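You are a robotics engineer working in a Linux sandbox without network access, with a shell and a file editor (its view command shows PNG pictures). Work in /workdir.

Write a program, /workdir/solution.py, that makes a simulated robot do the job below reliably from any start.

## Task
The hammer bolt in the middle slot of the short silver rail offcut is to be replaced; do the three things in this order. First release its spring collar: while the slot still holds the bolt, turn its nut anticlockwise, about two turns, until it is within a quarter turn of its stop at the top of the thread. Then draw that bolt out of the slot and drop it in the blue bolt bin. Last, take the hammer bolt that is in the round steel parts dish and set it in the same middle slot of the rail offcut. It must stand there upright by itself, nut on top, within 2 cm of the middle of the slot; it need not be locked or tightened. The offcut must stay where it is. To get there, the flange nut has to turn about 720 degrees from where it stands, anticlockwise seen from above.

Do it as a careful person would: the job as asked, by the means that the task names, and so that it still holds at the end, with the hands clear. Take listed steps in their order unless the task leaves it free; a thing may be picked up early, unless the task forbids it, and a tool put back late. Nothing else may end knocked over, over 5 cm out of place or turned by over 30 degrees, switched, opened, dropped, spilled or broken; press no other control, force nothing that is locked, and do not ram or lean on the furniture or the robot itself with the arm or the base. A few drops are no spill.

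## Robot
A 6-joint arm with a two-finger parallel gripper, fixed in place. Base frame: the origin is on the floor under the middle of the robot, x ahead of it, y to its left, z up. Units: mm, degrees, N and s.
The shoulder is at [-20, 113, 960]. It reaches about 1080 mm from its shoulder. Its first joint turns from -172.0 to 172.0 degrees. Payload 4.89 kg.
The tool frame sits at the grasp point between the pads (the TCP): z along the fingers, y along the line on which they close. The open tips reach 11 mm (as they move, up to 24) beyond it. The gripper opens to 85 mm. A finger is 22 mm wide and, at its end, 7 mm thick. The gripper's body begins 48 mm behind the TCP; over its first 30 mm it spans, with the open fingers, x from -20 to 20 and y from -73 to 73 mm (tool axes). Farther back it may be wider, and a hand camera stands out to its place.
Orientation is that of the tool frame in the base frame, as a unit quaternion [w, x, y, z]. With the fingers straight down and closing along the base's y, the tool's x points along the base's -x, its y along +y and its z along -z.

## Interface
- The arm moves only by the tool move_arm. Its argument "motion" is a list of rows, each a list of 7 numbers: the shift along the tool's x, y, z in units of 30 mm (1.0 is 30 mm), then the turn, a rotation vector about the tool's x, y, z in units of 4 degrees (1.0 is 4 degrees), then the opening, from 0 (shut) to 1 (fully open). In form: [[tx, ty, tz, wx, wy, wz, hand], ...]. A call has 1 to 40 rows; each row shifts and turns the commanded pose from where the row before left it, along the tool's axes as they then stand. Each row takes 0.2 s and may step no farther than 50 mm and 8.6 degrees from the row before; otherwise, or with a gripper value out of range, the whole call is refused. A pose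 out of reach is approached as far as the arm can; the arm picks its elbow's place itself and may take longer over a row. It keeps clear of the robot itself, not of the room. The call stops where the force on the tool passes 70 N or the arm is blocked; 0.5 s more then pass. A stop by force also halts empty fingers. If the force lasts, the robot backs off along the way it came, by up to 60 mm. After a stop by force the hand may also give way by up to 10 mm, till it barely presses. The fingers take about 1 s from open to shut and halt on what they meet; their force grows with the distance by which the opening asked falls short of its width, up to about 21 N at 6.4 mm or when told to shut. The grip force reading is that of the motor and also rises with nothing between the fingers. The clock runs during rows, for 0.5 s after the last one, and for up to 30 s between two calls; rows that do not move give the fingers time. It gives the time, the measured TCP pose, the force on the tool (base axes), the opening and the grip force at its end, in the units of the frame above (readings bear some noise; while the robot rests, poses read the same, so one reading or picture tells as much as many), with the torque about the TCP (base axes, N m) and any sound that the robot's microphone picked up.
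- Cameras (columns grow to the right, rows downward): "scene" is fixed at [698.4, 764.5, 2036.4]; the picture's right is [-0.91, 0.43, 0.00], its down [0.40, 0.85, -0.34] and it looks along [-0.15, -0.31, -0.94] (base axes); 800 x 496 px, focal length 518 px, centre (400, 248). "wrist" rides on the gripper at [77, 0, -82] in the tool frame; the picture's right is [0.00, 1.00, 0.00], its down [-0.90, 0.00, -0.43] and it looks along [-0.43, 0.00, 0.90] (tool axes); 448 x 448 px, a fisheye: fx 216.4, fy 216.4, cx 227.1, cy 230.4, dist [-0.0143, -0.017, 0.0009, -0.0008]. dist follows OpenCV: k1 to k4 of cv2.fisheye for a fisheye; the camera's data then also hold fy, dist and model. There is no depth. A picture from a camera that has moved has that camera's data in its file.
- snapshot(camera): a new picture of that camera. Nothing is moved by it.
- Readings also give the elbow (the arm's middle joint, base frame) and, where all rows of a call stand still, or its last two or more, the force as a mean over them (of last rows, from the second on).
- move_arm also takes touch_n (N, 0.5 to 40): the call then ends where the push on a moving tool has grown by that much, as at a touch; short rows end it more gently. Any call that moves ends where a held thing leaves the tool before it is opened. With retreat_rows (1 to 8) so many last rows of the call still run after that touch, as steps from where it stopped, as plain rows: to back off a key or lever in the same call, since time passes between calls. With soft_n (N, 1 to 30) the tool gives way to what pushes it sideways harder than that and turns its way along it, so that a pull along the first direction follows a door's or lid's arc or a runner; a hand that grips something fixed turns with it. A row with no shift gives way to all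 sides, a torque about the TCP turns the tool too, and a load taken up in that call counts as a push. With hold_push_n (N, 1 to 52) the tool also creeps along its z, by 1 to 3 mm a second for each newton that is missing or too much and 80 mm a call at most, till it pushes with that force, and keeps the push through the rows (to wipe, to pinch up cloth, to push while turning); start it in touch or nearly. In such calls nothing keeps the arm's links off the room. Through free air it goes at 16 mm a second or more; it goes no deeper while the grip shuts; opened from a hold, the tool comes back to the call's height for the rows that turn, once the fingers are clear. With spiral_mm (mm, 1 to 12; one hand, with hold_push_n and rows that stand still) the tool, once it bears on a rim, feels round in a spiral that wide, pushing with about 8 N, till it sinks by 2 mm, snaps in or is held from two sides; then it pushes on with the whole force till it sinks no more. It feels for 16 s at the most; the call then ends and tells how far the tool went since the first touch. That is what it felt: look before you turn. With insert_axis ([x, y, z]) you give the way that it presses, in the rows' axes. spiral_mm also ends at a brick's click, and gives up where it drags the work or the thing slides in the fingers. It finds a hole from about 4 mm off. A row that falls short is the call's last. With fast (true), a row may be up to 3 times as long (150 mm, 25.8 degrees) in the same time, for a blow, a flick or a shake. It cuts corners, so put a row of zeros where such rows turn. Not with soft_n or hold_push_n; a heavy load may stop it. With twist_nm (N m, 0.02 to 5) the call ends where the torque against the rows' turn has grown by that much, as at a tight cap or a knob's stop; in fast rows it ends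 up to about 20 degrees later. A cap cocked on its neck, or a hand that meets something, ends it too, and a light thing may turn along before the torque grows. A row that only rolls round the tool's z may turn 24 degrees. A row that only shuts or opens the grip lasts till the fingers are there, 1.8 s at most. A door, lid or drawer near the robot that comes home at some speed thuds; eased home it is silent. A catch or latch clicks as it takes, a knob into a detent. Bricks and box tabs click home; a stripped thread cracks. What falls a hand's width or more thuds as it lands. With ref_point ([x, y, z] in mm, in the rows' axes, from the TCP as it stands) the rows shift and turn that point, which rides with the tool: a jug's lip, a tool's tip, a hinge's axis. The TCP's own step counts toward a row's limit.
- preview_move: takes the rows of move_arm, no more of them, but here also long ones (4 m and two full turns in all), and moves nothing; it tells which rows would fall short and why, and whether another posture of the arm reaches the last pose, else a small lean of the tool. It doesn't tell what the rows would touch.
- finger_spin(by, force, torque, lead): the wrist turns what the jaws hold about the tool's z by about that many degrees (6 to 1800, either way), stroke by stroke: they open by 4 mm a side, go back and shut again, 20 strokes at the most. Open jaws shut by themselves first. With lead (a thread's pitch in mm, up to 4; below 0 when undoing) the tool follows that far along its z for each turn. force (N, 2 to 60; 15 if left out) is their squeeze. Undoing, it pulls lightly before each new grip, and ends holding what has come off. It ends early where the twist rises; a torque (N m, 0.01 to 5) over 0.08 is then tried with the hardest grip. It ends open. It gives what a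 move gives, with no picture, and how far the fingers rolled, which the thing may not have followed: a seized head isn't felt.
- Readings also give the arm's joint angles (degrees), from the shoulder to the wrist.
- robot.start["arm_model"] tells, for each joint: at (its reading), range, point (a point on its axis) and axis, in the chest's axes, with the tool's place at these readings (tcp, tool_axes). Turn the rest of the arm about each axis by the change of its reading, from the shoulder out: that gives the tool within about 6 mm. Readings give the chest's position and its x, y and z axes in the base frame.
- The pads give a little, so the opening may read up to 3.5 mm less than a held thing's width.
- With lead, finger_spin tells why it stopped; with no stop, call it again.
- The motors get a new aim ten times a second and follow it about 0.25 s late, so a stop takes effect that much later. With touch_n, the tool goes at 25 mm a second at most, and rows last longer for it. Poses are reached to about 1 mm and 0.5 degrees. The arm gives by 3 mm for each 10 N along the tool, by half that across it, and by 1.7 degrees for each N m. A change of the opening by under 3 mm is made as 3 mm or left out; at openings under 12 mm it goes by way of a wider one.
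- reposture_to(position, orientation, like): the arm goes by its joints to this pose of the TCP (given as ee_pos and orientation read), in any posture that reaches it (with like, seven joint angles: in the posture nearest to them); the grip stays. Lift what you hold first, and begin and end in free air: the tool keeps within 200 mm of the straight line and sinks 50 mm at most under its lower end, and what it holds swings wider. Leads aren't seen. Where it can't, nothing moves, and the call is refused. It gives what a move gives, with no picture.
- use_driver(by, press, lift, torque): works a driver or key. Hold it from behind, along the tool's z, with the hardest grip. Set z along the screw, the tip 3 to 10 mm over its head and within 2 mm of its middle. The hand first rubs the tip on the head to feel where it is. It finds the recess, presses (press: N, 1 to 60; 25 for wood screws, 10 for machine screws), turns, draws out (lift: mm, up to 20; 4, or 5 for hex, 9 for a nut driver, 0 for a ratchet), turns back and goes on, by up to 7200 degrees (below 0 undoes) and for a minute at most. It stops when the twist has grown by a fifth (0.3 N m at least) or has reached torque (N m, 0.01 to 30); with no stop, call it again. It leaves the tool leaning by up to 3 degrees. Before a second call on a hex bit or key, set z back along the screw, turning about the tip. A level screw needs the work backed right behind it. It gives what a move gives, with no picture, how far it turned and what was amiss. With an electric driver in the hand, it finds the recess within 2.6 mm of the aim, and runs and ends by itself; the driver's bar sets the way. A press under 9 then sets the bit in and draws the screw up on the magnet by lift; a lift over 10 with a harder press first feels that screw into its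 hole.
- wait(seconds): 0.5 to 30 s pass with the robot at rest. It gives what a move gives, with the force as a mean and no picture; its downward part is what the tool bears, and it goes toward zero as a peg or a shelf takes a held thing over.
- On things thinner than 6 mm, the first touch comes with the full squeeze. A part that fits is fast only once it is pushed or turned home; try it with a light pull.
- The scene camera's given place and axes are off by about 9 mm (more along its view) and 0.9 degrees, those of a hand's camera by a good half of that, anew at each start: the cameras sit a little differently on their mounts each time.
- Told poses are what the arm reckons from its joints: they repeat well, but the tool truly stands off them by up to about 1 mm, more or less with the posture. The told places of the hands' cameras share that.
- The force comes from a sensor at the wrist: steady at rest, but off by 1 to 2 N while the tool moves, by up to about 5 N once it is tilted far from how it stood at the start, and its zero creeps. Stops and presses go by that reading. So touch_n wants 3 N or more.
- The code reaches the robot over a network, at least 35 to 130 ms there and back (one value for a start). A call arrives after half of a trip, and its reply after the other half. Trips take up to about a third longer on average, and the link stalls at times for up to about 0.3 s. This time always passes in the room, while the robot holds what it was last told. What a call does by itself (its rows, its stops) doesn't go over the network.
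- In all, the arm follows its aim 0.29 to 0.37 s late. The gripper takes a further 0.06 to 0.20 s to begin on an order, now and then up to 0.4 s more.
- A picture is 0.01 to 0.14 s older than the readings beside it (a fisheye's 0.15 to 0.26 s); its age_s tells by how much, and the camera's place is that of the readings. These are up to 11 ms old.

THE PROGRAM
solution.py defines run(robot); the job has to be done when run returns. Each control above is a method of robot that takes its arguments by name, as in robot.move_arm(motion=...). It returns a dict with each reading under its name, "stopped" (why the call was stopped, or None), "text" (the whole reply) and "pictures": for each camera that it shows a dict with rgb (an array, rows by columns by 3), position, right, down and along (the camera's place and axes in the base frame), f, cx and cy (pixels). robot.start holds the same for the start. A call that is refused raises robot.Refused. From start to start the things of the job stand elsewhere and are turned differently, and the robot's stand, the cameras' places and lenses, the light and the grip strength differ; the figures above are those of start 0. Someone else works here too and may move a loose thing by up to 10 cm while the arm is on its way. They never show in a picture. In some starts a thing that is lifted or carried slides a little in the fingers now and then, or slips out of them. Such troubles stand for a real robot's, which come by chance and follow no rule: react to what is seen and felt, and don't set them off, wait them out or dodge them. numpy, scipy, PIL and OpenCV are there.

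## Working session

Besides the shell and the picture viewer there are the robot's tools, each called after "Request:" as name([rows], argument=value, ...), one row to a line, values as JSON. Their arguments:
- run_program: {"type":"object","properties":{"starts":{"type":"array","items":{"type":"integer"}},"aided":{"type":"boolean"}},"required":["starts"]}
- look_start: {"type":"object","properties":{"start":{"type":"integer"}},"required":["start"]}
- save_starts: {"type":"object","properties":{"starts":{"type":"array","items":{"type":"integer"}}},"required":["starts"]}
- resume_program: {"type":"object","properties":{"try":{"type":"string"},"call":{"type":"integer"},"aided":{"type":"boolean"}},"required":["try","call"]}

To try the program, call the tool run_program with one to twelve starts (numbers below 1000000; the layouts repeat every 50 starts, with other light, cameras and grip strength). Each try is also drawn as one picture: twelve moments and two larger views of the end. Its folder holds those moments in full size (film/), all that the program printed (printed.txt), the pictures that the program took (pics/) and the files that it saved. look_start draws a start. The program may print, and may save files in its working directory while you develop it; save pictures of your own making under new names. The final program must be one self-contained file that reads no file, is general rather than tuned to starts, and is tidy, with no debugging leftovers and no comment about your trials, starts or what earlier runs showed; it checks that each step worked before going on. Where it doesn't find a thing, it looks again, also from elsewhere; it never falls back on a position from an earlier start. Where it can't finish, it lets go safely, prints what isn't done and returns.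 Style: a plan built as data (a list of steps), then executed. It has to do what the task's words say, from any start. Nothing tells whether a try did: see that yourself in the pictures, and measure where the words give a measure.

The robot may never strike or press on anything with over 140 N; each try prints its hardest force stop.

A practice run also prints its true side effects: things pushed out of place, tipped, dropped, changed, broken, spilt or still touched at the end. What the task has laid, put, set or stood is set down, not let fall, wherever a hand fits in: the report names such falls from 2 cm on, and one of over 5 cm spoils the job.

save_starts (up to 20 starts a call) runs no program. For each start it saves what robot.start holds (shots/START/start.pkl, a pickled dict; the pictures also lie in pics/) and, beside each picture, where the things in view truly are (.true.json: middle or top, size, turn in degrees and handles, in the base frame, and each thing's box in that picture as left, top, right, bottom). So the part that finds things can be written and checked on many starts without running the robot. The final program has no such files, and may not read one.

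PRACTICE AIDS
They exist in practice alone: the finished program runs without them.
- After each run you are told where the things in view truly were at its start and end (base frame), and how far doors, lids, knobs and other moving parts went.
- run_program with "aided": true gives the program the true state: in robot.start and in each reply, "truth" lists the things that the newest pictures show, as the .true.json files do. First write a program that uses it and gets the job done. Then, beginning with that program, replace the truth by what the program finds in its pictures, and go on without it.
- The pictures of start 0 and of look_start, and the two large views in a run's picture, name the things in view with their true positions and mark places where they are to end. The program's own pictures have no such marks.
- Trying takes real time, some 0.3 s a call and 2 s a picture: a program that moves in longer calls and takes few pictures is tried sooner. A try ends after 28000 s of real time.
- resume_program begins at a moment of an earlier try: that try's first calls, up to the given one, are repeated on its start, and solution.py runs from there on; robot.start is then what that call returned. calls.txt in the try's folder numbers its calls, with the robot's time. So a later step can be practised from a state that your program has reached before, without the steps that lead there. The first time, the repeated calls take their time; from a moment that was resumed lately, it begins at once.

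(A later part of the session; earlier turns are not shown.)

```bash
cd /workdir && ls && wc -l src/*.py && cat build.sh && cat src/a_head.py src/b_arm.py
```

```text
a.txt
aided1.py
b.txt
base.py
build.sh
dev.py
exp1.py
exp2.py
geo.py
lib.py
mont.py
mounts007.pkl
pics
reach.py
runs
shots
solution.py
src
start0
t1.py
t10.py
t11.py
t12.py
t13.py
t14.py
t15.py
t16.py
t17.py
t18.py
t2.py
t3.py
t4.py
t5.py
t6.py
t7.py
t8.py
t9.py
trace.py
v
  118 src/a_head.py
  107 src/b_arm.py
  158 src/c_view.py
  120 src/d_things.py
  133 src/e_bolt.py
  125 src/f_cell.py
  258 src/g_job.py
 1019 total
#!/bin/sh
cd /workdir && cat src/[a-y]_*.py "$@" > solution.py && python -c "import ast;ast.parse(open('solution.py').read())"
"""Replace the hammer bolt in the middle slot of the rail offcut.

Lengths are in mm and angles in degrees, in the robot's base frame unless a name says otherwise.
"""
import copy
import itertools
from functools import cached_property
from typing import NamedTuple

import cv2
import numpy as np
from scipy import ndimage
from scipy.spatial import ConvexHull
from scipy.spatial.transform import Rotation

UP = np.array([0.0, 0.0, 1.0])

# The hand.
FINGERTIP = 24.1            # how far the shut fingers reach past the TCP
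FINGER_HALF_WIDTH = 11.0
FLANGE_DEPTH = 11.0         # how far past the TCP a bolt's flange is held
WORK_OPENING = 46.0
LOST_HOLD = "left the tool"

# The bolt, from its foot up.
FLANGE_HEIGHT = 35.0        # with the nut at its stop
STUD_TOP = 51.7
SEAT_DEPTH = 11.0           # how far the foot lies under the rail's top when the washer rests on it
FLANGE_WIDTH = 25.5
FLATS_WIDTH = 18.0
PITCH = 1.75
NUT_TRAVEL = 720.0          # to the stop, roughly

# The bench.
USUAL_BENCH_HEIGHT = 850.0  # only a first guess: the height is felt
TRAVEL_HEIGHT = 205.0       # over the bench
REACH = 1120.0
HOVER_RADIUS = 880.0

# Pictures.
FAINT_EDGE = 0.05           # change of log brightness per pixel
UNSEEN_SUPPORT = 0.4
GOOD_MATCH = 0.48
BOLT_MATCH = 0.29


class Trouble(Exception):
    """A step can't be finished."""


class Slipped(Trouble):
    """The bolt has left the fingers."""


# ---------------------------------------------------------------- geometry

def wrap(angle, period=360.0):
    return (angle + period / 2) % period - period / 2


def heading(angle):
    return np.array([np.cos(np.radians(angle)), np.sin(np.radians(angle)), 0.0])


def bearing(vector):
    return float(np.degrees(np.arctan2(vector[1], vector[0])))


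def turn(rotvec):
    return Rotation.from_rotvec(rotvec, degrees=True).as_matrix()


def rotvec_of(matrix):
    return Rotation.from_matrix(matrix).as_rotvec(degrees=True)


def at_height(point, z):
    return np.array([point[0], point[1], z], float)


def fingers_down(azimuth, lean=0.0):
    """Tool axes with the camera behind the azimuth and the fingers leaning towards it."""
    return turn(UP * azimuth) @ np.diag([-1.0, 1.0, -1.0]) @ turn([0, -lean, 0])


def swing_to(direction):
    """The shortest turn that takes the vertical to this direction, as a rotation vector."""
    axis = np.cross(UP, direction)
    size = np.linalg.norm(axis)
    return axis / max(size, 1e-9) * np.degrees(np.arctan2(size, direction[2]))


def split(axes):
    """Tool axes as an azimuth and a swing away from straight down."""
    swing = swing_to(-axes[:, 2])
    return bearing(-(turn(-swing) @ axes)[:, 0]), swing




def lowest_fingertip(place, axes):
    return place[2] + FINGERTIP * axes[2, 2] - FINGER_HALF_WIDTH * abs(axes[2, 0])


def grip_pose(point, azimuth, lean, depth):
    """The tool's pose with the point on its axis, this far past the TCP."""
    axes = fingers_down(azimuth, lean)
    return point - depth * axes[:, 2], axes


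def hand_points(opening):
    """Corners of the fingers, knuckles, palm, camera and wrist, in the tool's axes."""
    half = opening / 2
    sections = [(-11, 11, half + 7, FINGERTIP), (-11, 11, half + 12, 5), (-12, 12, half + 18, -14),
                (-16, 16, half + 32, -28), (-20, 20, 58 + 0.35 * half, -48), (-38, 38, 58 + 0.35 * half, -78),
                (62, 95, 15, -74), (-70, 100, 22, -105), (-50, 50, 50, -150), (-70, 70, 70, -210)]
    return np.array([(x, y, z) for back, front, side, z in sections
                     for x in np.linspace(back, front, 3) for y in np.linspace(-side, side, 5)])
# ---------------------------------------------------------------- the arm

class Arm:
    """Moves the tool to poses in the base frame and keeps track of the commanded pose."""

    FULL_OPENING = 85.0
    ELBOW_RESERVE = 9.0
    TURN_STEP = 7.5

    def __init__(self, robot):
        self.robot = robot
        self.reading = robot.start
        self.aim, self.aim_axes = self.place, self.axes
        self.arrived = True
        self.opening = min(self.width, self.FULL_OPENING)
        model = robot.start["arm_model"]
        column, shoulder, _, elbow, wrist, _, flange = np.array(model["point"])
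        across, tool_z = np.array(model["axis"][1]), np.array(model["tool_axes"])[:, 2]
        tcp, hinge = np.array(model["tcp"]), np.array(model["axis"][5])
        self.column = column + robot.start["chest position"]
        self.side_offset = (flange - column) @ across
        self.wrist_link = abs((flange - wrist) @ hinge)
        self.hand_length = (tcp - wrist) @ tool_z
        links = (np.cross(elbow - shoulder, across), np.cross(wrist - elbow, across))
        self.longest_span = sum(map(np.linalg.norm, links)) - self.ELBOW_RESERVE

    @property
    def place(self):
        return np.array(self.reading["ee_pos"], float)

    @property
    def axes(self):
        return Rotation.from_quat(np.roll(self.reading["orientation"], -1)).as_matrix()

    @property
    def width(self):
        return self.reading["gripper_width"]

    def outward(self, place):
        """The azimuth at which the last joint stands in the middle of its range."""
        offset = np.asarray(place, float) - self.column
        return bearing(offset) - np.degrees(np.arcsin(self.side_offset / max(np.hypot(*offset[:2]), 200)))

    def reaches(self, place, axes):
        wrist = place - self.hand_length * axes[:, 2]
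        out = heading(self.outward(wrist))
        link = np.cross(axes[:, 2], np.cross(UP, out))
        link *= np.copysign(self.wrist_link, link @ out) / np.linalg.norm(link)
        span = wrist - link - self.column
        return np.hypot(span @ out, span[2]) < self.longest_span

    def within_reach(self, place, axes):
        """These axes, leaned outward as far as is needed to reach the place."""
        hinge = np.cross(heading(self.outward(place)), UP)
        leaned = [turn(hinge * lean) @ axes for lean in range(0, 60, 2)]
        return next((a for a in leaned if self.reaches(place, a)), leaned[-1])

    def line(self, place, axes, step):
        """Waypoints on a straight line, turning the way round that the last joint allows."""
        (first, swing0), (last, swing1) = split(self.aim_axes), split(axes)
        out0, out1 = self.outward(self.aim), self.outward(place)
        first, last = out0 + wrap(first - out0), out1 + wrap(last - out1)
        angle = abs(last - first) + np.linalg.norm(swing1 - swing0)
        count = int(np.ceil(max(1, np.linalg.norm(place - self.aim) / step, angle / self.TURN_STEP)))
        return [(self.aim + share * (place - self.aim),
                 turn(swing0 + share * (swing1 - swing0)) @ fingers_down(first + share * (last - first)))
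                for share in np.arange(1, count + 1) / count]

    def _follow(self, waypoints, **options):
        """Runs through the waypoints. Returns why it was stopped, or None."""
        poses = [(self.aim, self.aim_axes), *waypoints]
        rows = [[*(a.T @ (q - p) / 30), *(rotvec_of(a.T @ b) / 4), self.opening / self.FULL_OPENING]
                for (p, a), (q, b) in zip(poses, waypoints)]
        for start in range(0, len(rows), 40):
            self.reading = self.robot.move_arm(motion=np.array(rows[start:start + 40]).tolist(), **options)
            if self.reading["stopped"]:
                break
        stopped, (place, axes) = self.reading["stopped"], waypoints[-1]
        askew = np.linalg.norm(rotvec_of(self.axes.T @ axes)) > 1.0
        self.arrived = not stopped and not askew and np.linalg.norm(self.place - place) < 1.8
        self.aim = place if self.arrived else self.place
        self.aim_axes = self.axes if askew or "measured one" in (stopped or "") else axes
        return stopped

    def move(self, place, axes=None, step=35.0, **options):
        """Goes to the pose in a straight line. Returns why it was stopped, or None."""
        place = np.asarray(place, float)
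        axes = self.aim_axes if axes is None else axes
        settle = [] if options else [(place, axes)]
        for _ in range(3):
            stopped = self._follow(self.line(place, axes, step) + settle, **options)
            if stopped or self.arrived:
                return stopped
        raise Trouble("the arm can't reach a pose")

    def swivel(self, centre, angle, rise=0.0, **options):
        """Turns the hand about the vertical through a centre, anticlockwise seen from above."""
        count = int(np.ceil(abs(angle) / self.TURN_STEP))
        shares = np.arange(1, count + 1) / count
        return self._follow([(centre + turn(UP * angle * s) @ (self.aim - centre) + UP * rise * s,
                              turn(UP * angle * s) @ self.aim_axes) for s in shares], **options)

    def open_to(self, opening):
        """Opens or shuts the fingers on the spot. Returns the width they come to."""
        self.opening = opening
        self.reading = self.robot.move_arm(motion=[[0.0] * 6 + [opening / self.FULL_OPENING]])
        return self.width
```

```bash
cd /workdir && cat src/c_view.py src/d_things.py
```

```text
# ---------------------------------------------------------------- pictures

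class Camera:
    """A picture with the lens that took it, and with the hand's pose if it is the wrist's."""

    def __init__(self, picture, hand=None):
        self.lens = picture
        self.told_place = np.array(picture["position"], float)
        self.told_axes = np.column_stack([picture[name] for name in ("right", "down", "along")])
        self.hand = hand
        self.rgb = cv2.GaussianBlur(picture["rgb"].astype(np.float32), (0, 0), 0.6)
        self.tones = np.log(self.rgb + 25.0)
        self.warmth = self.tones[..., 0] - self.tones[..., 2]
        self.remount(np.zeros(6))

    def remount(self, mount):
        """Corrects the told pose by a shift and a turn in the camera's own axes."""
        self.place = self.told_place + self.told_axes @ mount[:3]
        self.axes = self.told_axes @ turn(mount[3:])
        return self

    def in_tool_axes(self):
        """The same picture, with the tool's axes taking the place of the base frame."""
        (place, axes, width), moved = self.hand, copy.copy(self)
        moved.place, moved.axes = (self.place - place) @ axes, axes.T @ self.axes
        moved.hand = (np.zeros(3), np.eye(3), width)
        return moved

    def project(self, points):
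        x, y, z = np.moveaxis((points - self.place) @ self.axes, -1, 0)
        radius = np.hypot(x, y) + 1e-9
        if self.lens.get("model") == "fisheye":
            angle = np.minimum(np.arctan2(radius, z), 1.4)
            scale = angle * np.polyval([*self.lens["dist"][::-1], 1.0], angle ** 2) / radius
        else:
            scale = 1.0 / np.maximum(z, 1.0)
        return np.stack([self.lens["cx"] + self.lens["f"] * scale * x,
                         self.lens["cy"] + self.lens.get("fy", self.lens["f"]) * scale * y], -1)

    def shows(self, points):
        """Which points lie inside the picture and are not hidden by the hand."""
        pixels, size = self.project(points), np.array(self.rgb.shape[1::-1])
        shown = ((pixels > 2) & (pixels < size - 3)).all(-1)
        if self.hand is not None:
            place, axes, width = self.hand
            shown &= np.linalg.norm(pixels - size / 2, axis=-1) < size[1] / 2 - 10
            eye, rays = (self.place - place) @ axes, (points - self.place) @ axes
            for face in (FINGER_HALF_WIDTH, -FINGER_HALF_WIDTH):
                share = (face - eye[0]) / np.minimum(rays[..., 0], -1e-6)
                y, z = (eye[k] + share * rays[..., k] for k in (1, 2))
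                blocked = (z < FINGERTIP + 3) & (abs(y) > width / 2 - 2) | (z < -35)
                shown &= ~(blocked & (share < 1))
        return shown

    @cached_property
    def edges(self):
        return edge_field(self.tones, 1.0)

    def agreement(self, points, steps):
        """For rows of edge points, how much the picture's edges run the same way (-1 to 1)."""
        pixels = self.project(points)
        along = (self.project(points + steps) - pixels) @ [1, 1j]
        expected = -along ** 2 / (abs(along) ** 2 + 1e-12)
        return (sample(self.edges, pixels) @ [1, -1j] * expected).real * self.shows(points)


def sample(image, pixels):
    pixels = pixels.astype(np.float32)
    return cv2.remap(image, pixels[..., 0], pixels[..., 1], cv2.INTER_LINEAR, borderMode=cv2.BORDER_REPLICATE)


def edge_field(tones, blur):
    """Each pixel's edge as a vector: twice its gradient's angle, and a length of up to 1."""
    down, right = np.gradient(tones, axis=(0, 1))
    field = ((right + 1j * down) ** 2).sum(-1)
    field /= abs(field) + FAINT_EDGE ** 2
    return cv2.GaussianBlur(np.dstack([field.real, field.imag]).astype(np.float32), (0, 0), blur)


class Outline:
    """Points along a thing's edges (count, corners), each with a short step along its edge."""

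    def __init__(self, *curves):
        points, steps, labels = [], [], []
        for label, (count, curve) in enumerate(curves):
            curve = np.asarray(curve, float)
            run = np.r_[0, np.cumsum(np.linalg.norm(np.diff(curve, axis=0), axis=1))]
            marks = (np.arange(count) + 0.5) * run[-1] / count
            here, ahead = (np.column_stack([np.interp(marks + lead, run, c) for c in curve.T])
                           for lead in (-0.2, 0.2))
            points.append((here + ahead) / 2), steps.append(ahead - here), labels.append([label] * count)
        self.points, self.steps, self.labels = map(np.concatenate, (points, steps, labels))

    def at(self, place, axes):
        return self.points @ axes.T + place, self.steps @ axes.T


def arc(centre, radius, first=0.0, last=360.0):
    return np.array(centre) + radius * np.array([heading(a) for a in np.linspace(first, last, 48)])


def rectangle(centre, length, width):
    corners = [(1, 1), (-1, 1), (-1, -1), (1, -1), (1, 1)]
    return np.array(centre) + np.array([(x * length / 2, y * width / 2, 0) for x, y in corners])


def find_edges(camera, points, steps, reach):
    """Looks across each edge point for the nearest strong edge, up to reach pixels away.

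    Returns the pixels found, the directions looked along and how distinct each edge is (0 to 1).
    """
    pixels = camera.project(points)
    along = camera.project(points + steps) - pixels
    along /= np.linalg.norm(along, axis=1, keepdims=True) + 1e-9
    across = along[:, ::-1] * [1, -1]
    offsets = np.arange(-reach - 1, reach + 1.1, 0.25)
    lines = pixels[:, None] + offsets[:, None] * across[:, None]
    profile = sum(sample(camera.tones, lines + side * along[:, None]) for side in (-1, 0, 1)) / 3
    slope = np.linalg.norm(ndimage.gaussian_filter1d(profile, 2.0, axis=1, order=1), axis=2) * 4
    peaks = (slope[:, 1:-1] >= slope[:, :-2]) & (slope[:, 1:-1] > slope[:, 2:]) & (abs(offsets[1:-1]) <= reach)
    strength = np.where(peaks, slope[:, 1:-1] ** 2 / (slope[:, 1:-1] ** 2 + FAINT_EDGE ** 2), 0.0)
    best = np.argmax(strength * np.exp(-0.5 * (offsets[1:-1] / reach) ** 2), axis=1)
    rows = np.arange(len(points))
    before, peak, after = (slope[rows, best + k] for k in range(3))
    shift = offsets[best + 1] + 0.125 * (after - before) / np.maximum(2 * peak - before - after, 1e-6)
    weight = strength[rows, best] * camera.shows(points)
    return pixels + np.where(weight > 0, shift, 0.0)[:, None] * across, across, weight


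def fit_edges(arrange, guess, spread, reaches):
    """Adjusts a guess until the edges it predicts lie on the edges in the pictures.

    arrange(values) lists (camera, points, steps); spread is how far each value may be off.
    Returns the values and, for each picture, how well each point is borne out (0 to 1, nan if hidden).
    """
    guess = np.asarray(guess, float)
    values = guess

    def misses(values, found):
        return [((camera.project(points) - pixels) * across).sum(1)
                for (camera, points, _), (pixels, across, _) in zip(arrange(values), found)]

    for reach in reaches:
        found = [find_edges(*part, reach) for part in arrange(values)]
        distinct = np.concatenate([weight for _, _, weight in found])
        for _ in range(4):
            miss = np.concatenate(misses(values, found))
            slopes = np.column_stack([np.concatenate(misses(values + 0.01 * step, found)) - miss
                                      for step in np.diag(spread)]) / 0.01
            weight = 0.3 * distinct / (1 + (miss / (0.35 * reach)) ** 2)
            normal = slopes.T @ (weight[:, None] * slopes) + np.eye(len(values))
            pull = slopes.T @ (weight * miss) + (values - guess) / spread
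            values = values - np.linalg.solve(normal, pull) * spread
    support = [np.where(camera.shows(points), weight * np.exp(-0.5 * miss ** 2), np.nan)
               for (camera, points, _), (_, _, weight), miss in zip(arrange(values), found, misses(values, found))]
    return values, support


# ---------------------------------------------------------------- the things on the bench

class Kind(NamedTuple):
    """A thing's shape and look. Its own origin is the middle of its top."""
    name: str
    size: tuple             # length, width, height
    rounding: float         # radius of its corners seen from above
    floor: float            # height over the bench of the face that a bolt would rest on
    outline: Outline
    warmth: tuple           # range of log(red / blue)
    period: float           # of the yaws to search
    lookalikes: tuple = (0,)

    @property
    def height(self):
        return self.size[2]

    def beside(self, pose, points):
        """How far the points lie outside the thing seen from above (negative: inside)."""
        over = abs((points - pose.place) @ pose.axes)[..., :2] - np.array(self.size[:2]) / 2 + self.rounding
        return np.linalg.norm(np.maximum(over, 0), axis=-1) + np.minimum(over.max(-1), 0) - self.rounding


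class Pose(NamedTuple):
    place: np.ndarray
    yaw: float

    @property
    def axes(self):
        return turn(UP * self.yaw)


STEEL, BLUE = (-0.35, 0.35), (-9.0, -0.3)
OFFCUT = Kind("rail offcut", (300, 100, 100), 0, 100, Outline(
    *((12, [(x, 0, 0), (x, y, 0)]) for x in (-150, 150) for y in (-46, 46)),
    *((24, [(-148, y, 0), (148, y, 0)]) for y in (-48.3, 48.3)),
    *((40, rectangle((x, 0, 0), 44.5, 14)) for x in (-100, 100)),
    (24, arc((-50, 0, 0), 8.25)), (24, arc((50, 0, 0), 6.3))), STEEL, 180, (0, 180))
BIN = Kind("bolt bin", (235, 150, 125), 0, 4, Outline(
    (40, [(116, -72, 0), (116, 72, 0)]), *((50, [(-115, y, 0), (115, y, 0)]) for y in (-74, 74))), BLUE, 360)
DISH = Kind("parts dish", (150, 150, 42), 75, 14, Outline(
    *((30, arc((0, 0, 0), 74.5, a, a + 90)) for a in range(0, 360, 90))), STEEL, 1)
KINDS = (OFFCUT, BIN, DISH)


def propose(camera, kind, centre, radius, cell=3.0, count=4):
    """The likeliest poses of a thing round a centre, by its edges and colour in a plan view."""
    half = int(np.linalg.norm(kind.outline.points, axis=1).max() / cell) + 2
    ticks = np.arange(-int(radius / cell) - half, int(radius / cell) + half + 1) * cell
    ground = centre + np.stack(np.broadcast_arrays(ticks, ticks[:, None], 0.0), -1)
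    pixels, shown = camera.project(ground), camera.shows(ground)
    warmth = sample(camera.warmth, pixels)
    coloured = (shown & (warmth > kind.warmth[0]) & (warmth < kind.warmth[1])).astype(np.float32)
    likely = cv2.blur(coloured, (half, half))[half:-half, half:-half] > 0.3
    if not likely.any():
        return []
    window = tuple(slice(span.min(), span.max() + 2 * half + 1) for span in np.nonzero(likely))
    ground, pixels, shown, coloured = (layer[window] for layer in (ground, pixels, shown, coloured))
    edges = edge_field(sample(camera.tones, pixels), 0.8) * shown[..., None]
    best, best_yaw = 0.0, 0.0
    for yaw in np.arange(0, kind.period, 4.0):
        points, steps = kind.outline.at(0, turn(UP * yaw))
        cells = np.rint(points[:, :2] / cell).astype(np.int32) + half
        pattern = np.zeros((2 * half + 1,) * 2, complex)
        np.add.at(pattern, (cells[:, 1], cells[:, 0]), -np.exp(2j * np.arctan2(steps[:, 1], steps[:, 0])))
        pattern = (np.dstack([pattern.real, pattern.imag]) / len(cells)).astype(np.float32)
        area = cv2.fillConvexPoly(np.zeros(pattern.shape[:2], np.float32), cv2.convexHull(cells), 1.0)
        score = (cv2.matchTemplate(edges, pattern, cv2.TM_CCORR)
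                 * cv2.matchTemplate(coloured, area / area.sum(), cv2.TM_CCORR))
        best, best_yaw = np.maximum(best, score), np.where(score > best, yaw, best_yaw)
    peaks = np.argwhere((best == ndimage.maximum_filter(best, int(40 / cell))) & (best > 0.1))
    peaks = sorted(map(tuple, peaks), key=lambda peak: -best[peak])[:count]
    return [Pose(ground[row + half, col + half], best_yaw[row, col]) for row, col in peaks]


def refine(camera, kind, pose, height_spread):
    """Fits a thing's outline. Returns how well the picture bears it out (0 to 1) and its pose."""
    def posed(values):
        return Pose(pose.place + values[:3], pose.yaw + values[3])

    def arrange(values):
        fitted = posed(values)
        return [(camera, *kind.outline.at(fitted.place, fitted.axes))]

    values, (support,) = fit_edges(arrange, np.zeros(4), [10, 10, height_spread, 4], (9, 6, 4, 3, 2, 2))
    fitted, labels = posed(values), kind.outline.labels
    edges = np.bincount(labels, np.nan_to_num(support, nan=UNSEEN_SUPPORT)) / np.bincount(labels)
    inside = fitted.place + np.outer([0.3, 0.6, 0.85], kind.outline.points @ fitted.axes.T).reshape(-1, 3)
    warmth = sample(camera.warmth, camera.project(inside[None]))[0][camera.shows(inside)]
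    coloured = np.sum((warmth > kind.warmth[0]) & (warmth < kind.warmth[1])) / max(len(warmth), 1)
    return np.exp(np.log(edges + 0.01).mean()) * min(coloured / 0.8, 1.0), fitted


def sightings(camera, kind, centre, radius, height_spread):
    """Where a picture may show the thing, the best match first."""
    found = []
    for pose in propose(camera, kind, centre, radius):
        ray = (pose.place - camera.place) / (pose.place - camera.place)[2]
        for rise in (-height_spread, 0, height_spread):
            found += [refine(camera, kind, Pose(pose.place + rise * ray, pose.yaw + turned), height_spread)
                      for turned in kind.lookalikes]
    return sorted(found, key=lambda sighting: -sighting[0])


def calibrate(views, top):
    """Finds the wrist camera's mount and the offcut's pose from (camera, sighting) pairs all round it."""
    system = np.vstack([np.column_stack([np.eye(3)[:, :2], -camera.told_axes]) for camera, _ in views])
    seen = np.concatenate([pose.place - UP * top for _, pose in views])
    x, y, *shift = np.linalg.lstsq(system, seen, rcond=None)[0]

    def arrange(values):
        edges = OFFCUT.outline.at(np.r_[values[6:8], top], turn(UP * values[8]))
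        return [(camera.remount(values[:6]), *edges) for camera, _ in views]

    fits = [fit_edges(arrange, [*shift, 0, 0, 0, x, y, views[0][1].yaw + turned],
                      [4, 4, 6, 1, 1, 1, 3, 3, 2], (6, 4, 3, 2, 2)) for turned in OFFCUT.lookalikes]
    values, support = max(fits, key=lambda fit: np.nanmean(fit[1]))
    return min(map(np.nanmean, support)), values[:6], Pose(np.r_[values[6:8], top], values[8])
```

```bash
cd /workdir && cat src/e_bolt.py src/f_cell.py
```

```text
# ---------------------------------------------------------------- the hammer bolt

def rings(*profile):
    return np.vstack([arc((0, 0, z), radius)[1:] for radius, z in profile])


def hammer_head(length, width, corner, height):
    """A block with two opposite corners rounded off."""
    end = np.vstack([arc((length / 2 - corner, corner - width / 2, 0), corner, -90, 0), [length / 2, width / 2, 0]])
    return np.vstack([sign * end + UP * z for sign in (1, -1) for z in (0, height)])


# Convex parts from the foot up, each with the spacing of its contour's points (None: it only hides).
BOLT_PARTS = [(hammer_head(32.6, 11, 5.4, 8) @ turn(UP * 0.9), 0.7), (rings((17.6, 12), (17.6, 14.5)), 1.5),
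              (rings((16, 15), (12.3, 33)), None), (rings((12.6, 34.5), (12.6, 36)), 1.5),
              (rings((9.3, 38), (9.3, 45.5)), 3.0), (rings((5.7, 46), (5.7, 51.5)), 3.0)]
HEAD, WASHER, SPRING, FLANGE, HEXAGON, STUD = range(6)


def bolt_contour(eye):
    """The edges of a bolt seen from a point in its own axes: points, steps and the part of each."""
    sight = turn(swing_to((UP * 26 - eye) / np.linalg.norm(UP * 26 - eye)))

    def flat(points):
        rays = (points - eye) @ sight
        return rays[:, :2] / rays[:, 2:] * np.linalg.norm(eye)

    edges, in_front = [], []
    for label in sorted(range(len(BOLT_PARTS)), key=lambda k: abs(BOLT_PARTS[k][0][:, 2].mean() - eye[2])):
        corners, spacing = BOLT_PARTS[label]
        hull = ConvexHull(flat(corners))
        if spacing:
            contour = Outline((int(hull.area / spacing), corners[np.r_[hull.vertices, hull.vertices[0]]]))
            clear = np.ones(len(contour.points), bool)
            for sides in in_front:
                clear &= (flat(contour.points) @ sides[:, :2].T + sides[:, 2]).max(1) > 0.7
            edges.append((contour.points[clear], contour.steps[clear], np.full(clear.sum(), label)))
        in_front.append(hull.equations)
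    return [np.concatenate(column) for column in zip(*edges)]


class Bolt(NamedTuple):
    """A bolt's pose: the middle of its nut's flange, and axes with x along the head and z up the stud."""
    flange: np.ndarray
    axes: np.ndarray

    @property
    def foot(self):
        return self.flange - FLANGE_HEIGHT * self.axes[:, 2]

    @property
    def tilt(self):
        return float(np.linalg.norm(swing_to(self.axes[:, 2])))

    def twisted(self, angle):
        return self._replace(axes=self.axes @ turn(UP * angle))

    def contour(self, camera):
        points, steps, parts = bolt_contour((camera.place - self.foot) @ self.axes)
        return points @ self.axes.T + self.foot, steps @ self.axes.T, parts


def grid(radius, spacing):
    ticks = np.arange(-radius, radius + spacing / 2, spacing)
    return np.array([(x, y, 0.0) for x in ticks for y in ticks if np.hypot(x, y) <= radius])


def search_bolt(cameras, bolt, shifts):
    """The best of these shifts of a bolt, as (agreement with the pictures, shifted bolt)."""
    scores = 0.0
    for camera in cameras:
        points, steps, _ = bolt.contour(camera)
        scores = scores + camera.agreement(points + shifts[:, None], steps).mean(1) / len(cameras)
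    return scores.max(), bolt._replace(flange=bolt.flange + shifts[np.argmax(scores)])


def fit_bolt(cameras, bolt, shift_spread, turn_spread, frame=np.eye(3)):
    """Fits a bolt's contour; the spreads say how far it may shift and turn in the frame's axes.

    Returns the bolt and, for each of its parts, the support of the points that are in view.
    """
    contours = [bolt.contour(camera) for camera in cameras]

    def arrange(values):
        spin = turn(frame @ values[3:]).T
        return [(camera, (points - bolt.flange) @ spin + bolt.flange + frame @ values[:3], steps @ spin)
                for camera, (points, steps, _) in zip(cameras, contours)]

    values, support = fit_edges(arrange, np.zeros(6), np.r_[shift_spread, turn_spread], (3, 2, 1.5))
    support, parts = np.concatenate(support), np.concatenate([parts for _, _, parts in contours])
    return (Bolt(bolt.flange + frame @ values[:3], turn(frame @ values[3:]) @ bolt.axes),
            [support[(parts == part) & np.isfinite(support)] for part in range(len(BOLT_PARTS))])


def head_evidence(cameras, bolt, twists):
    """How well the pictures show the head with the bolt turned by each of these angles."""
    evidence = np.zeros(len(twists))
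    for index, twist in enumerate(twists):
        for camera in cameras:
            points, steps, parts = bolt.twisted(twist).contour(camera)
            if (parts == HEAD).any():
                evidence[index] += camera.agreement(points[None, parts == HEAD], steps[parts == HEAD]).sum()
    return evidence


def groove_evidence(cameras, bolt, twists):
    """How dark a line runs over the stud's top at each of these angles: it marks the head's way."""
    along, across = np.meshgrid(np.linspace(-3, 3, 13), np.linspace(-1.8, 1.8, 13))
    patch = np.stack([along, across, np.full_like(along, STUD_TOP)], -1)
    evidence = np.zeros(len(twists))
    for index, twist in enumerate(twists):
        points = bolt.foot + patch @ bolt.twisted(twist).axes.T
        for camera in cameras:
            tones = sample(camera.tones, camera.project(points)).mean(-1)
            depth = (np.minimum(tones[:-8], tones[8:]) - tones[4:-4]) * camera.shows(points[4:-4])
            evidence[index] += np.tanh(depth / 0.1).mean(1).max() / len(cameras)
    return evidence


def find_held_bolt(cameras, last):
    """The held bolt's pose in the tool's axes, however it has slid since it was last known, or None."""
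    slides = np.array([(x, 0, z) for x in np.arange(-8, 8.1, 0.5) for z in np.arange(-3, 24.1, 0.5)])
    centred = last._replace(flange=last.flange * [1, 0, 1])
    _, bolt = max((search_bolt(cameras, centred._replace(axes=turn([0, tilt, 0]) @ last.axes), slides)
                   for tilt in (0, -8, 8)), key=lambda found: found[0])
    bolt, _ = fit_bolt(cameras, bolt, [2, 0.3, 2], [1.5, 4, 0.01])
    twists = np.arange(-60, 61, 2)
    bolt = bolt.twisted(twists[np.argmax(head_evidence(cameras, bolt, twists))])
    for _ in range(2):
        bolt, support = fit_bolt(cameras, bolt, [1, 0.3, 1], [1, 2, 6])
    return bolt if min(support[HEAD].sum() / 30, np.mean(support[WASHER]) / 0.35) > 1 else None


# ---------------------------------------------------------------- looking and moving about the bench

class Workplace:
    """What has been learnt about the bench so far, and the ways to look at it and move over it."""

    def __init__(self, robot):
        self.robot = robot
        self.arm = Arm(robot)
        self.bench = USUAL_BENCH_HEIGHT
        self.mount = None
        self.seen = {}

    def clearance(self, place, axes, opening):
        """How far the hand would stay from the things whose places are known."""
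        points, gaps = place + hand_points(opening) @ axes.T, [np.inf]
        for kind in KINDS:
            if kind.name in self.seen:
                pose = self.seen[kind.name]
                beside = kind.beside(pose, points)
                if kind.floor < kind.height and kind.beside(pose, place + FINGERTIP * axes[:, 2]) < 0:
                    beside = -beside - 8
                gaps.append(np.maximum(beside, points[:, 2] - self.bench - kind.height).min())
        return min(gaps)

    def go(self, place, axes=None, step=35.0):
        """A move through free air, in which only losing the bolt is no surprise."""
        stopped = self.feel(place, axes, step)
        if stopped:
            raise Trouble(f"the hand met something ({stopped})")

    def feel(self, place, axes=None, step=2.0, **options):
        """A move that may be stopped. Returns why it was, or None."""
        stopped = self.arm.move(place, axes, step, **options)
        if stopped and LOST_HOLD in stopped:
            raise Slipped("the bolt slipped out of the fingers")
        return stopped

    def travel(self, place, axes=None):
        """Goes to a pose, crossing over everything on the bench if it is far off."""
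        arm, safe = self.arm, self.bench + TRAVEL_HEIGHT
        axes = arm.within_reach(place, fingers_down(arm.outward(place))) if axes is None else axes
        on_the_way = arm.line(place, axes, 15.0)[:-1]
        if (np.linalg.norm((place - arm.aim)[:2]) > 100
                or any(self.clearance(*pose, arm.opening) < 5 for pose in on_the_way)):
            for stop, wanted in ((arm.aim, arm.aim_axes), (place, axes)):
                if stop[2] < safe - 1:
                    self.go(at_height(stop, safe), arm.within_reach(at_height(stop, safe), wanted))
        self.go(place, axes)

    def hover(self, place):
        """Goes over the place, or as near to it as the arm gets with little lean."""
        offset = (place - self.arm.column) * [1, 1, 0]
        self.travel(place - offset * max(0.0, 1 - HOVER_RADIUS / np.linalg.norm(offset)))

    def look(self, name="wrist"):
        picture = self.robot.snapshot(camera=name)["pictures"][name]
        if name != "wrist":
            return Camera(picture)
        camera = Camera(picture, (self.arm.place, self.arm.axes, self.arm.width))
        return camera if self.mount is None else camera.remount(self.mount)

    def spot(self, camera, kind, centre, radius):
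        """The poses at which the picture shows a thing of this kind, the best match first."""
        calibrated = camera.hand is not None and self.mount is not None
        poses = []
        for match, pose in sightings(camera, kind, at_height(centre, self.bench + kind.height), radius,
                                     1.0 if calibrated else 9.0):
            if match > GOOD_MATCH and all(np.linalg.norm(pose.place - p.place) > 60 for p in poses):
                poses.append(pose)
        return poses

    def clues(self, kind):
        """Places worth a close look: where the thing was last, then what other viewpoints suggest."""
        if kind.name in self.seen:
            yield self.seen[kind.name].place
        ahead = bearing(self.arm.place - self.arm.column)
        for side in (None, 0, 40, -40, 80, -80):
            if side is not None:
                self.travel(at_height(self.arm.column + 520 * heading(ahead + side), self.bench + 400))
            for camera in (self.look("scene"), self.look()):
                yield from (pose.place for pose in self.spot(camera, kind, self.arm.column, REACH)[:2])

    def find(self, kind):
        """Hovers over the thing and measures it from there."""
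        for clue in self.clues(kind):
            for _ in range(2):
                self.hover(at_height(clue, self.bench + max(kind.height + 160, 230)))
                poses = self.spot(self.look(), kind, clue, 150)
                if not poses:
                    break
                self.seen[kind.name] = poses[0]
                if np.linalg.norm((poses[0].place - clue)[:2]) < 45:
                    return poses[0]
                clue = poses[0].place
        raise Trouble(f"the {kind.name} is nowhere to be seen")

    def look_round(self, foot):
        """Three slanting pictures from just above a bolt that may stand here."""
        arm, cameras = self.arm, []
        arm.opening = 70.0
        for side in (-60, 0, 60):
            place, axes = grip_pose(foot + UP * 70, arm.outward(foot) + side, 20, FINGERTIP)
            while self.clearance(place, arm.within_reach(place, axes), arm.opening) < 8:
                place = place + UP * 5
            self.travel(place, arm.within_reach(place, axes))
            cameras.append(self.look())
        return cameras

    def standing_bolt(self, foot, radius, heights=(0.0,)):
        """Measures a bolt that stands upright near this foot point. Returns None if there is none."""
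        for _ in range(2):
            cameras = self.look_round(foot)
            shifts = np.vstack([grid(radius, 1.5) + UP * height for height in heights])
            match, bolt = search_bolt(cameras, Bolt(foot + UP * FLANGE_HEIGHT, np.eye(3)), shifts)
            if match < BOLT_MATCH:
                return None
            if np.linalg.norm((bolt.foot - foot)[:2]) < 12:
                break
            foot = at_height(bolt.foot, foot[2])
        bolt, _ = fit_bolt(cameras, bolt, [1.5] * 3, [0.3, 0.3, 0.01])
        twists = np.arange(0, 180, 3)
        bolt = bolt.twisted(twists[np.argmax(groove_evidence(cameras, bolt, twists))])
        return fit_bolt(cameras, bolt, [1.5] * 3, [0.5, 0.5, 3])[0]
```

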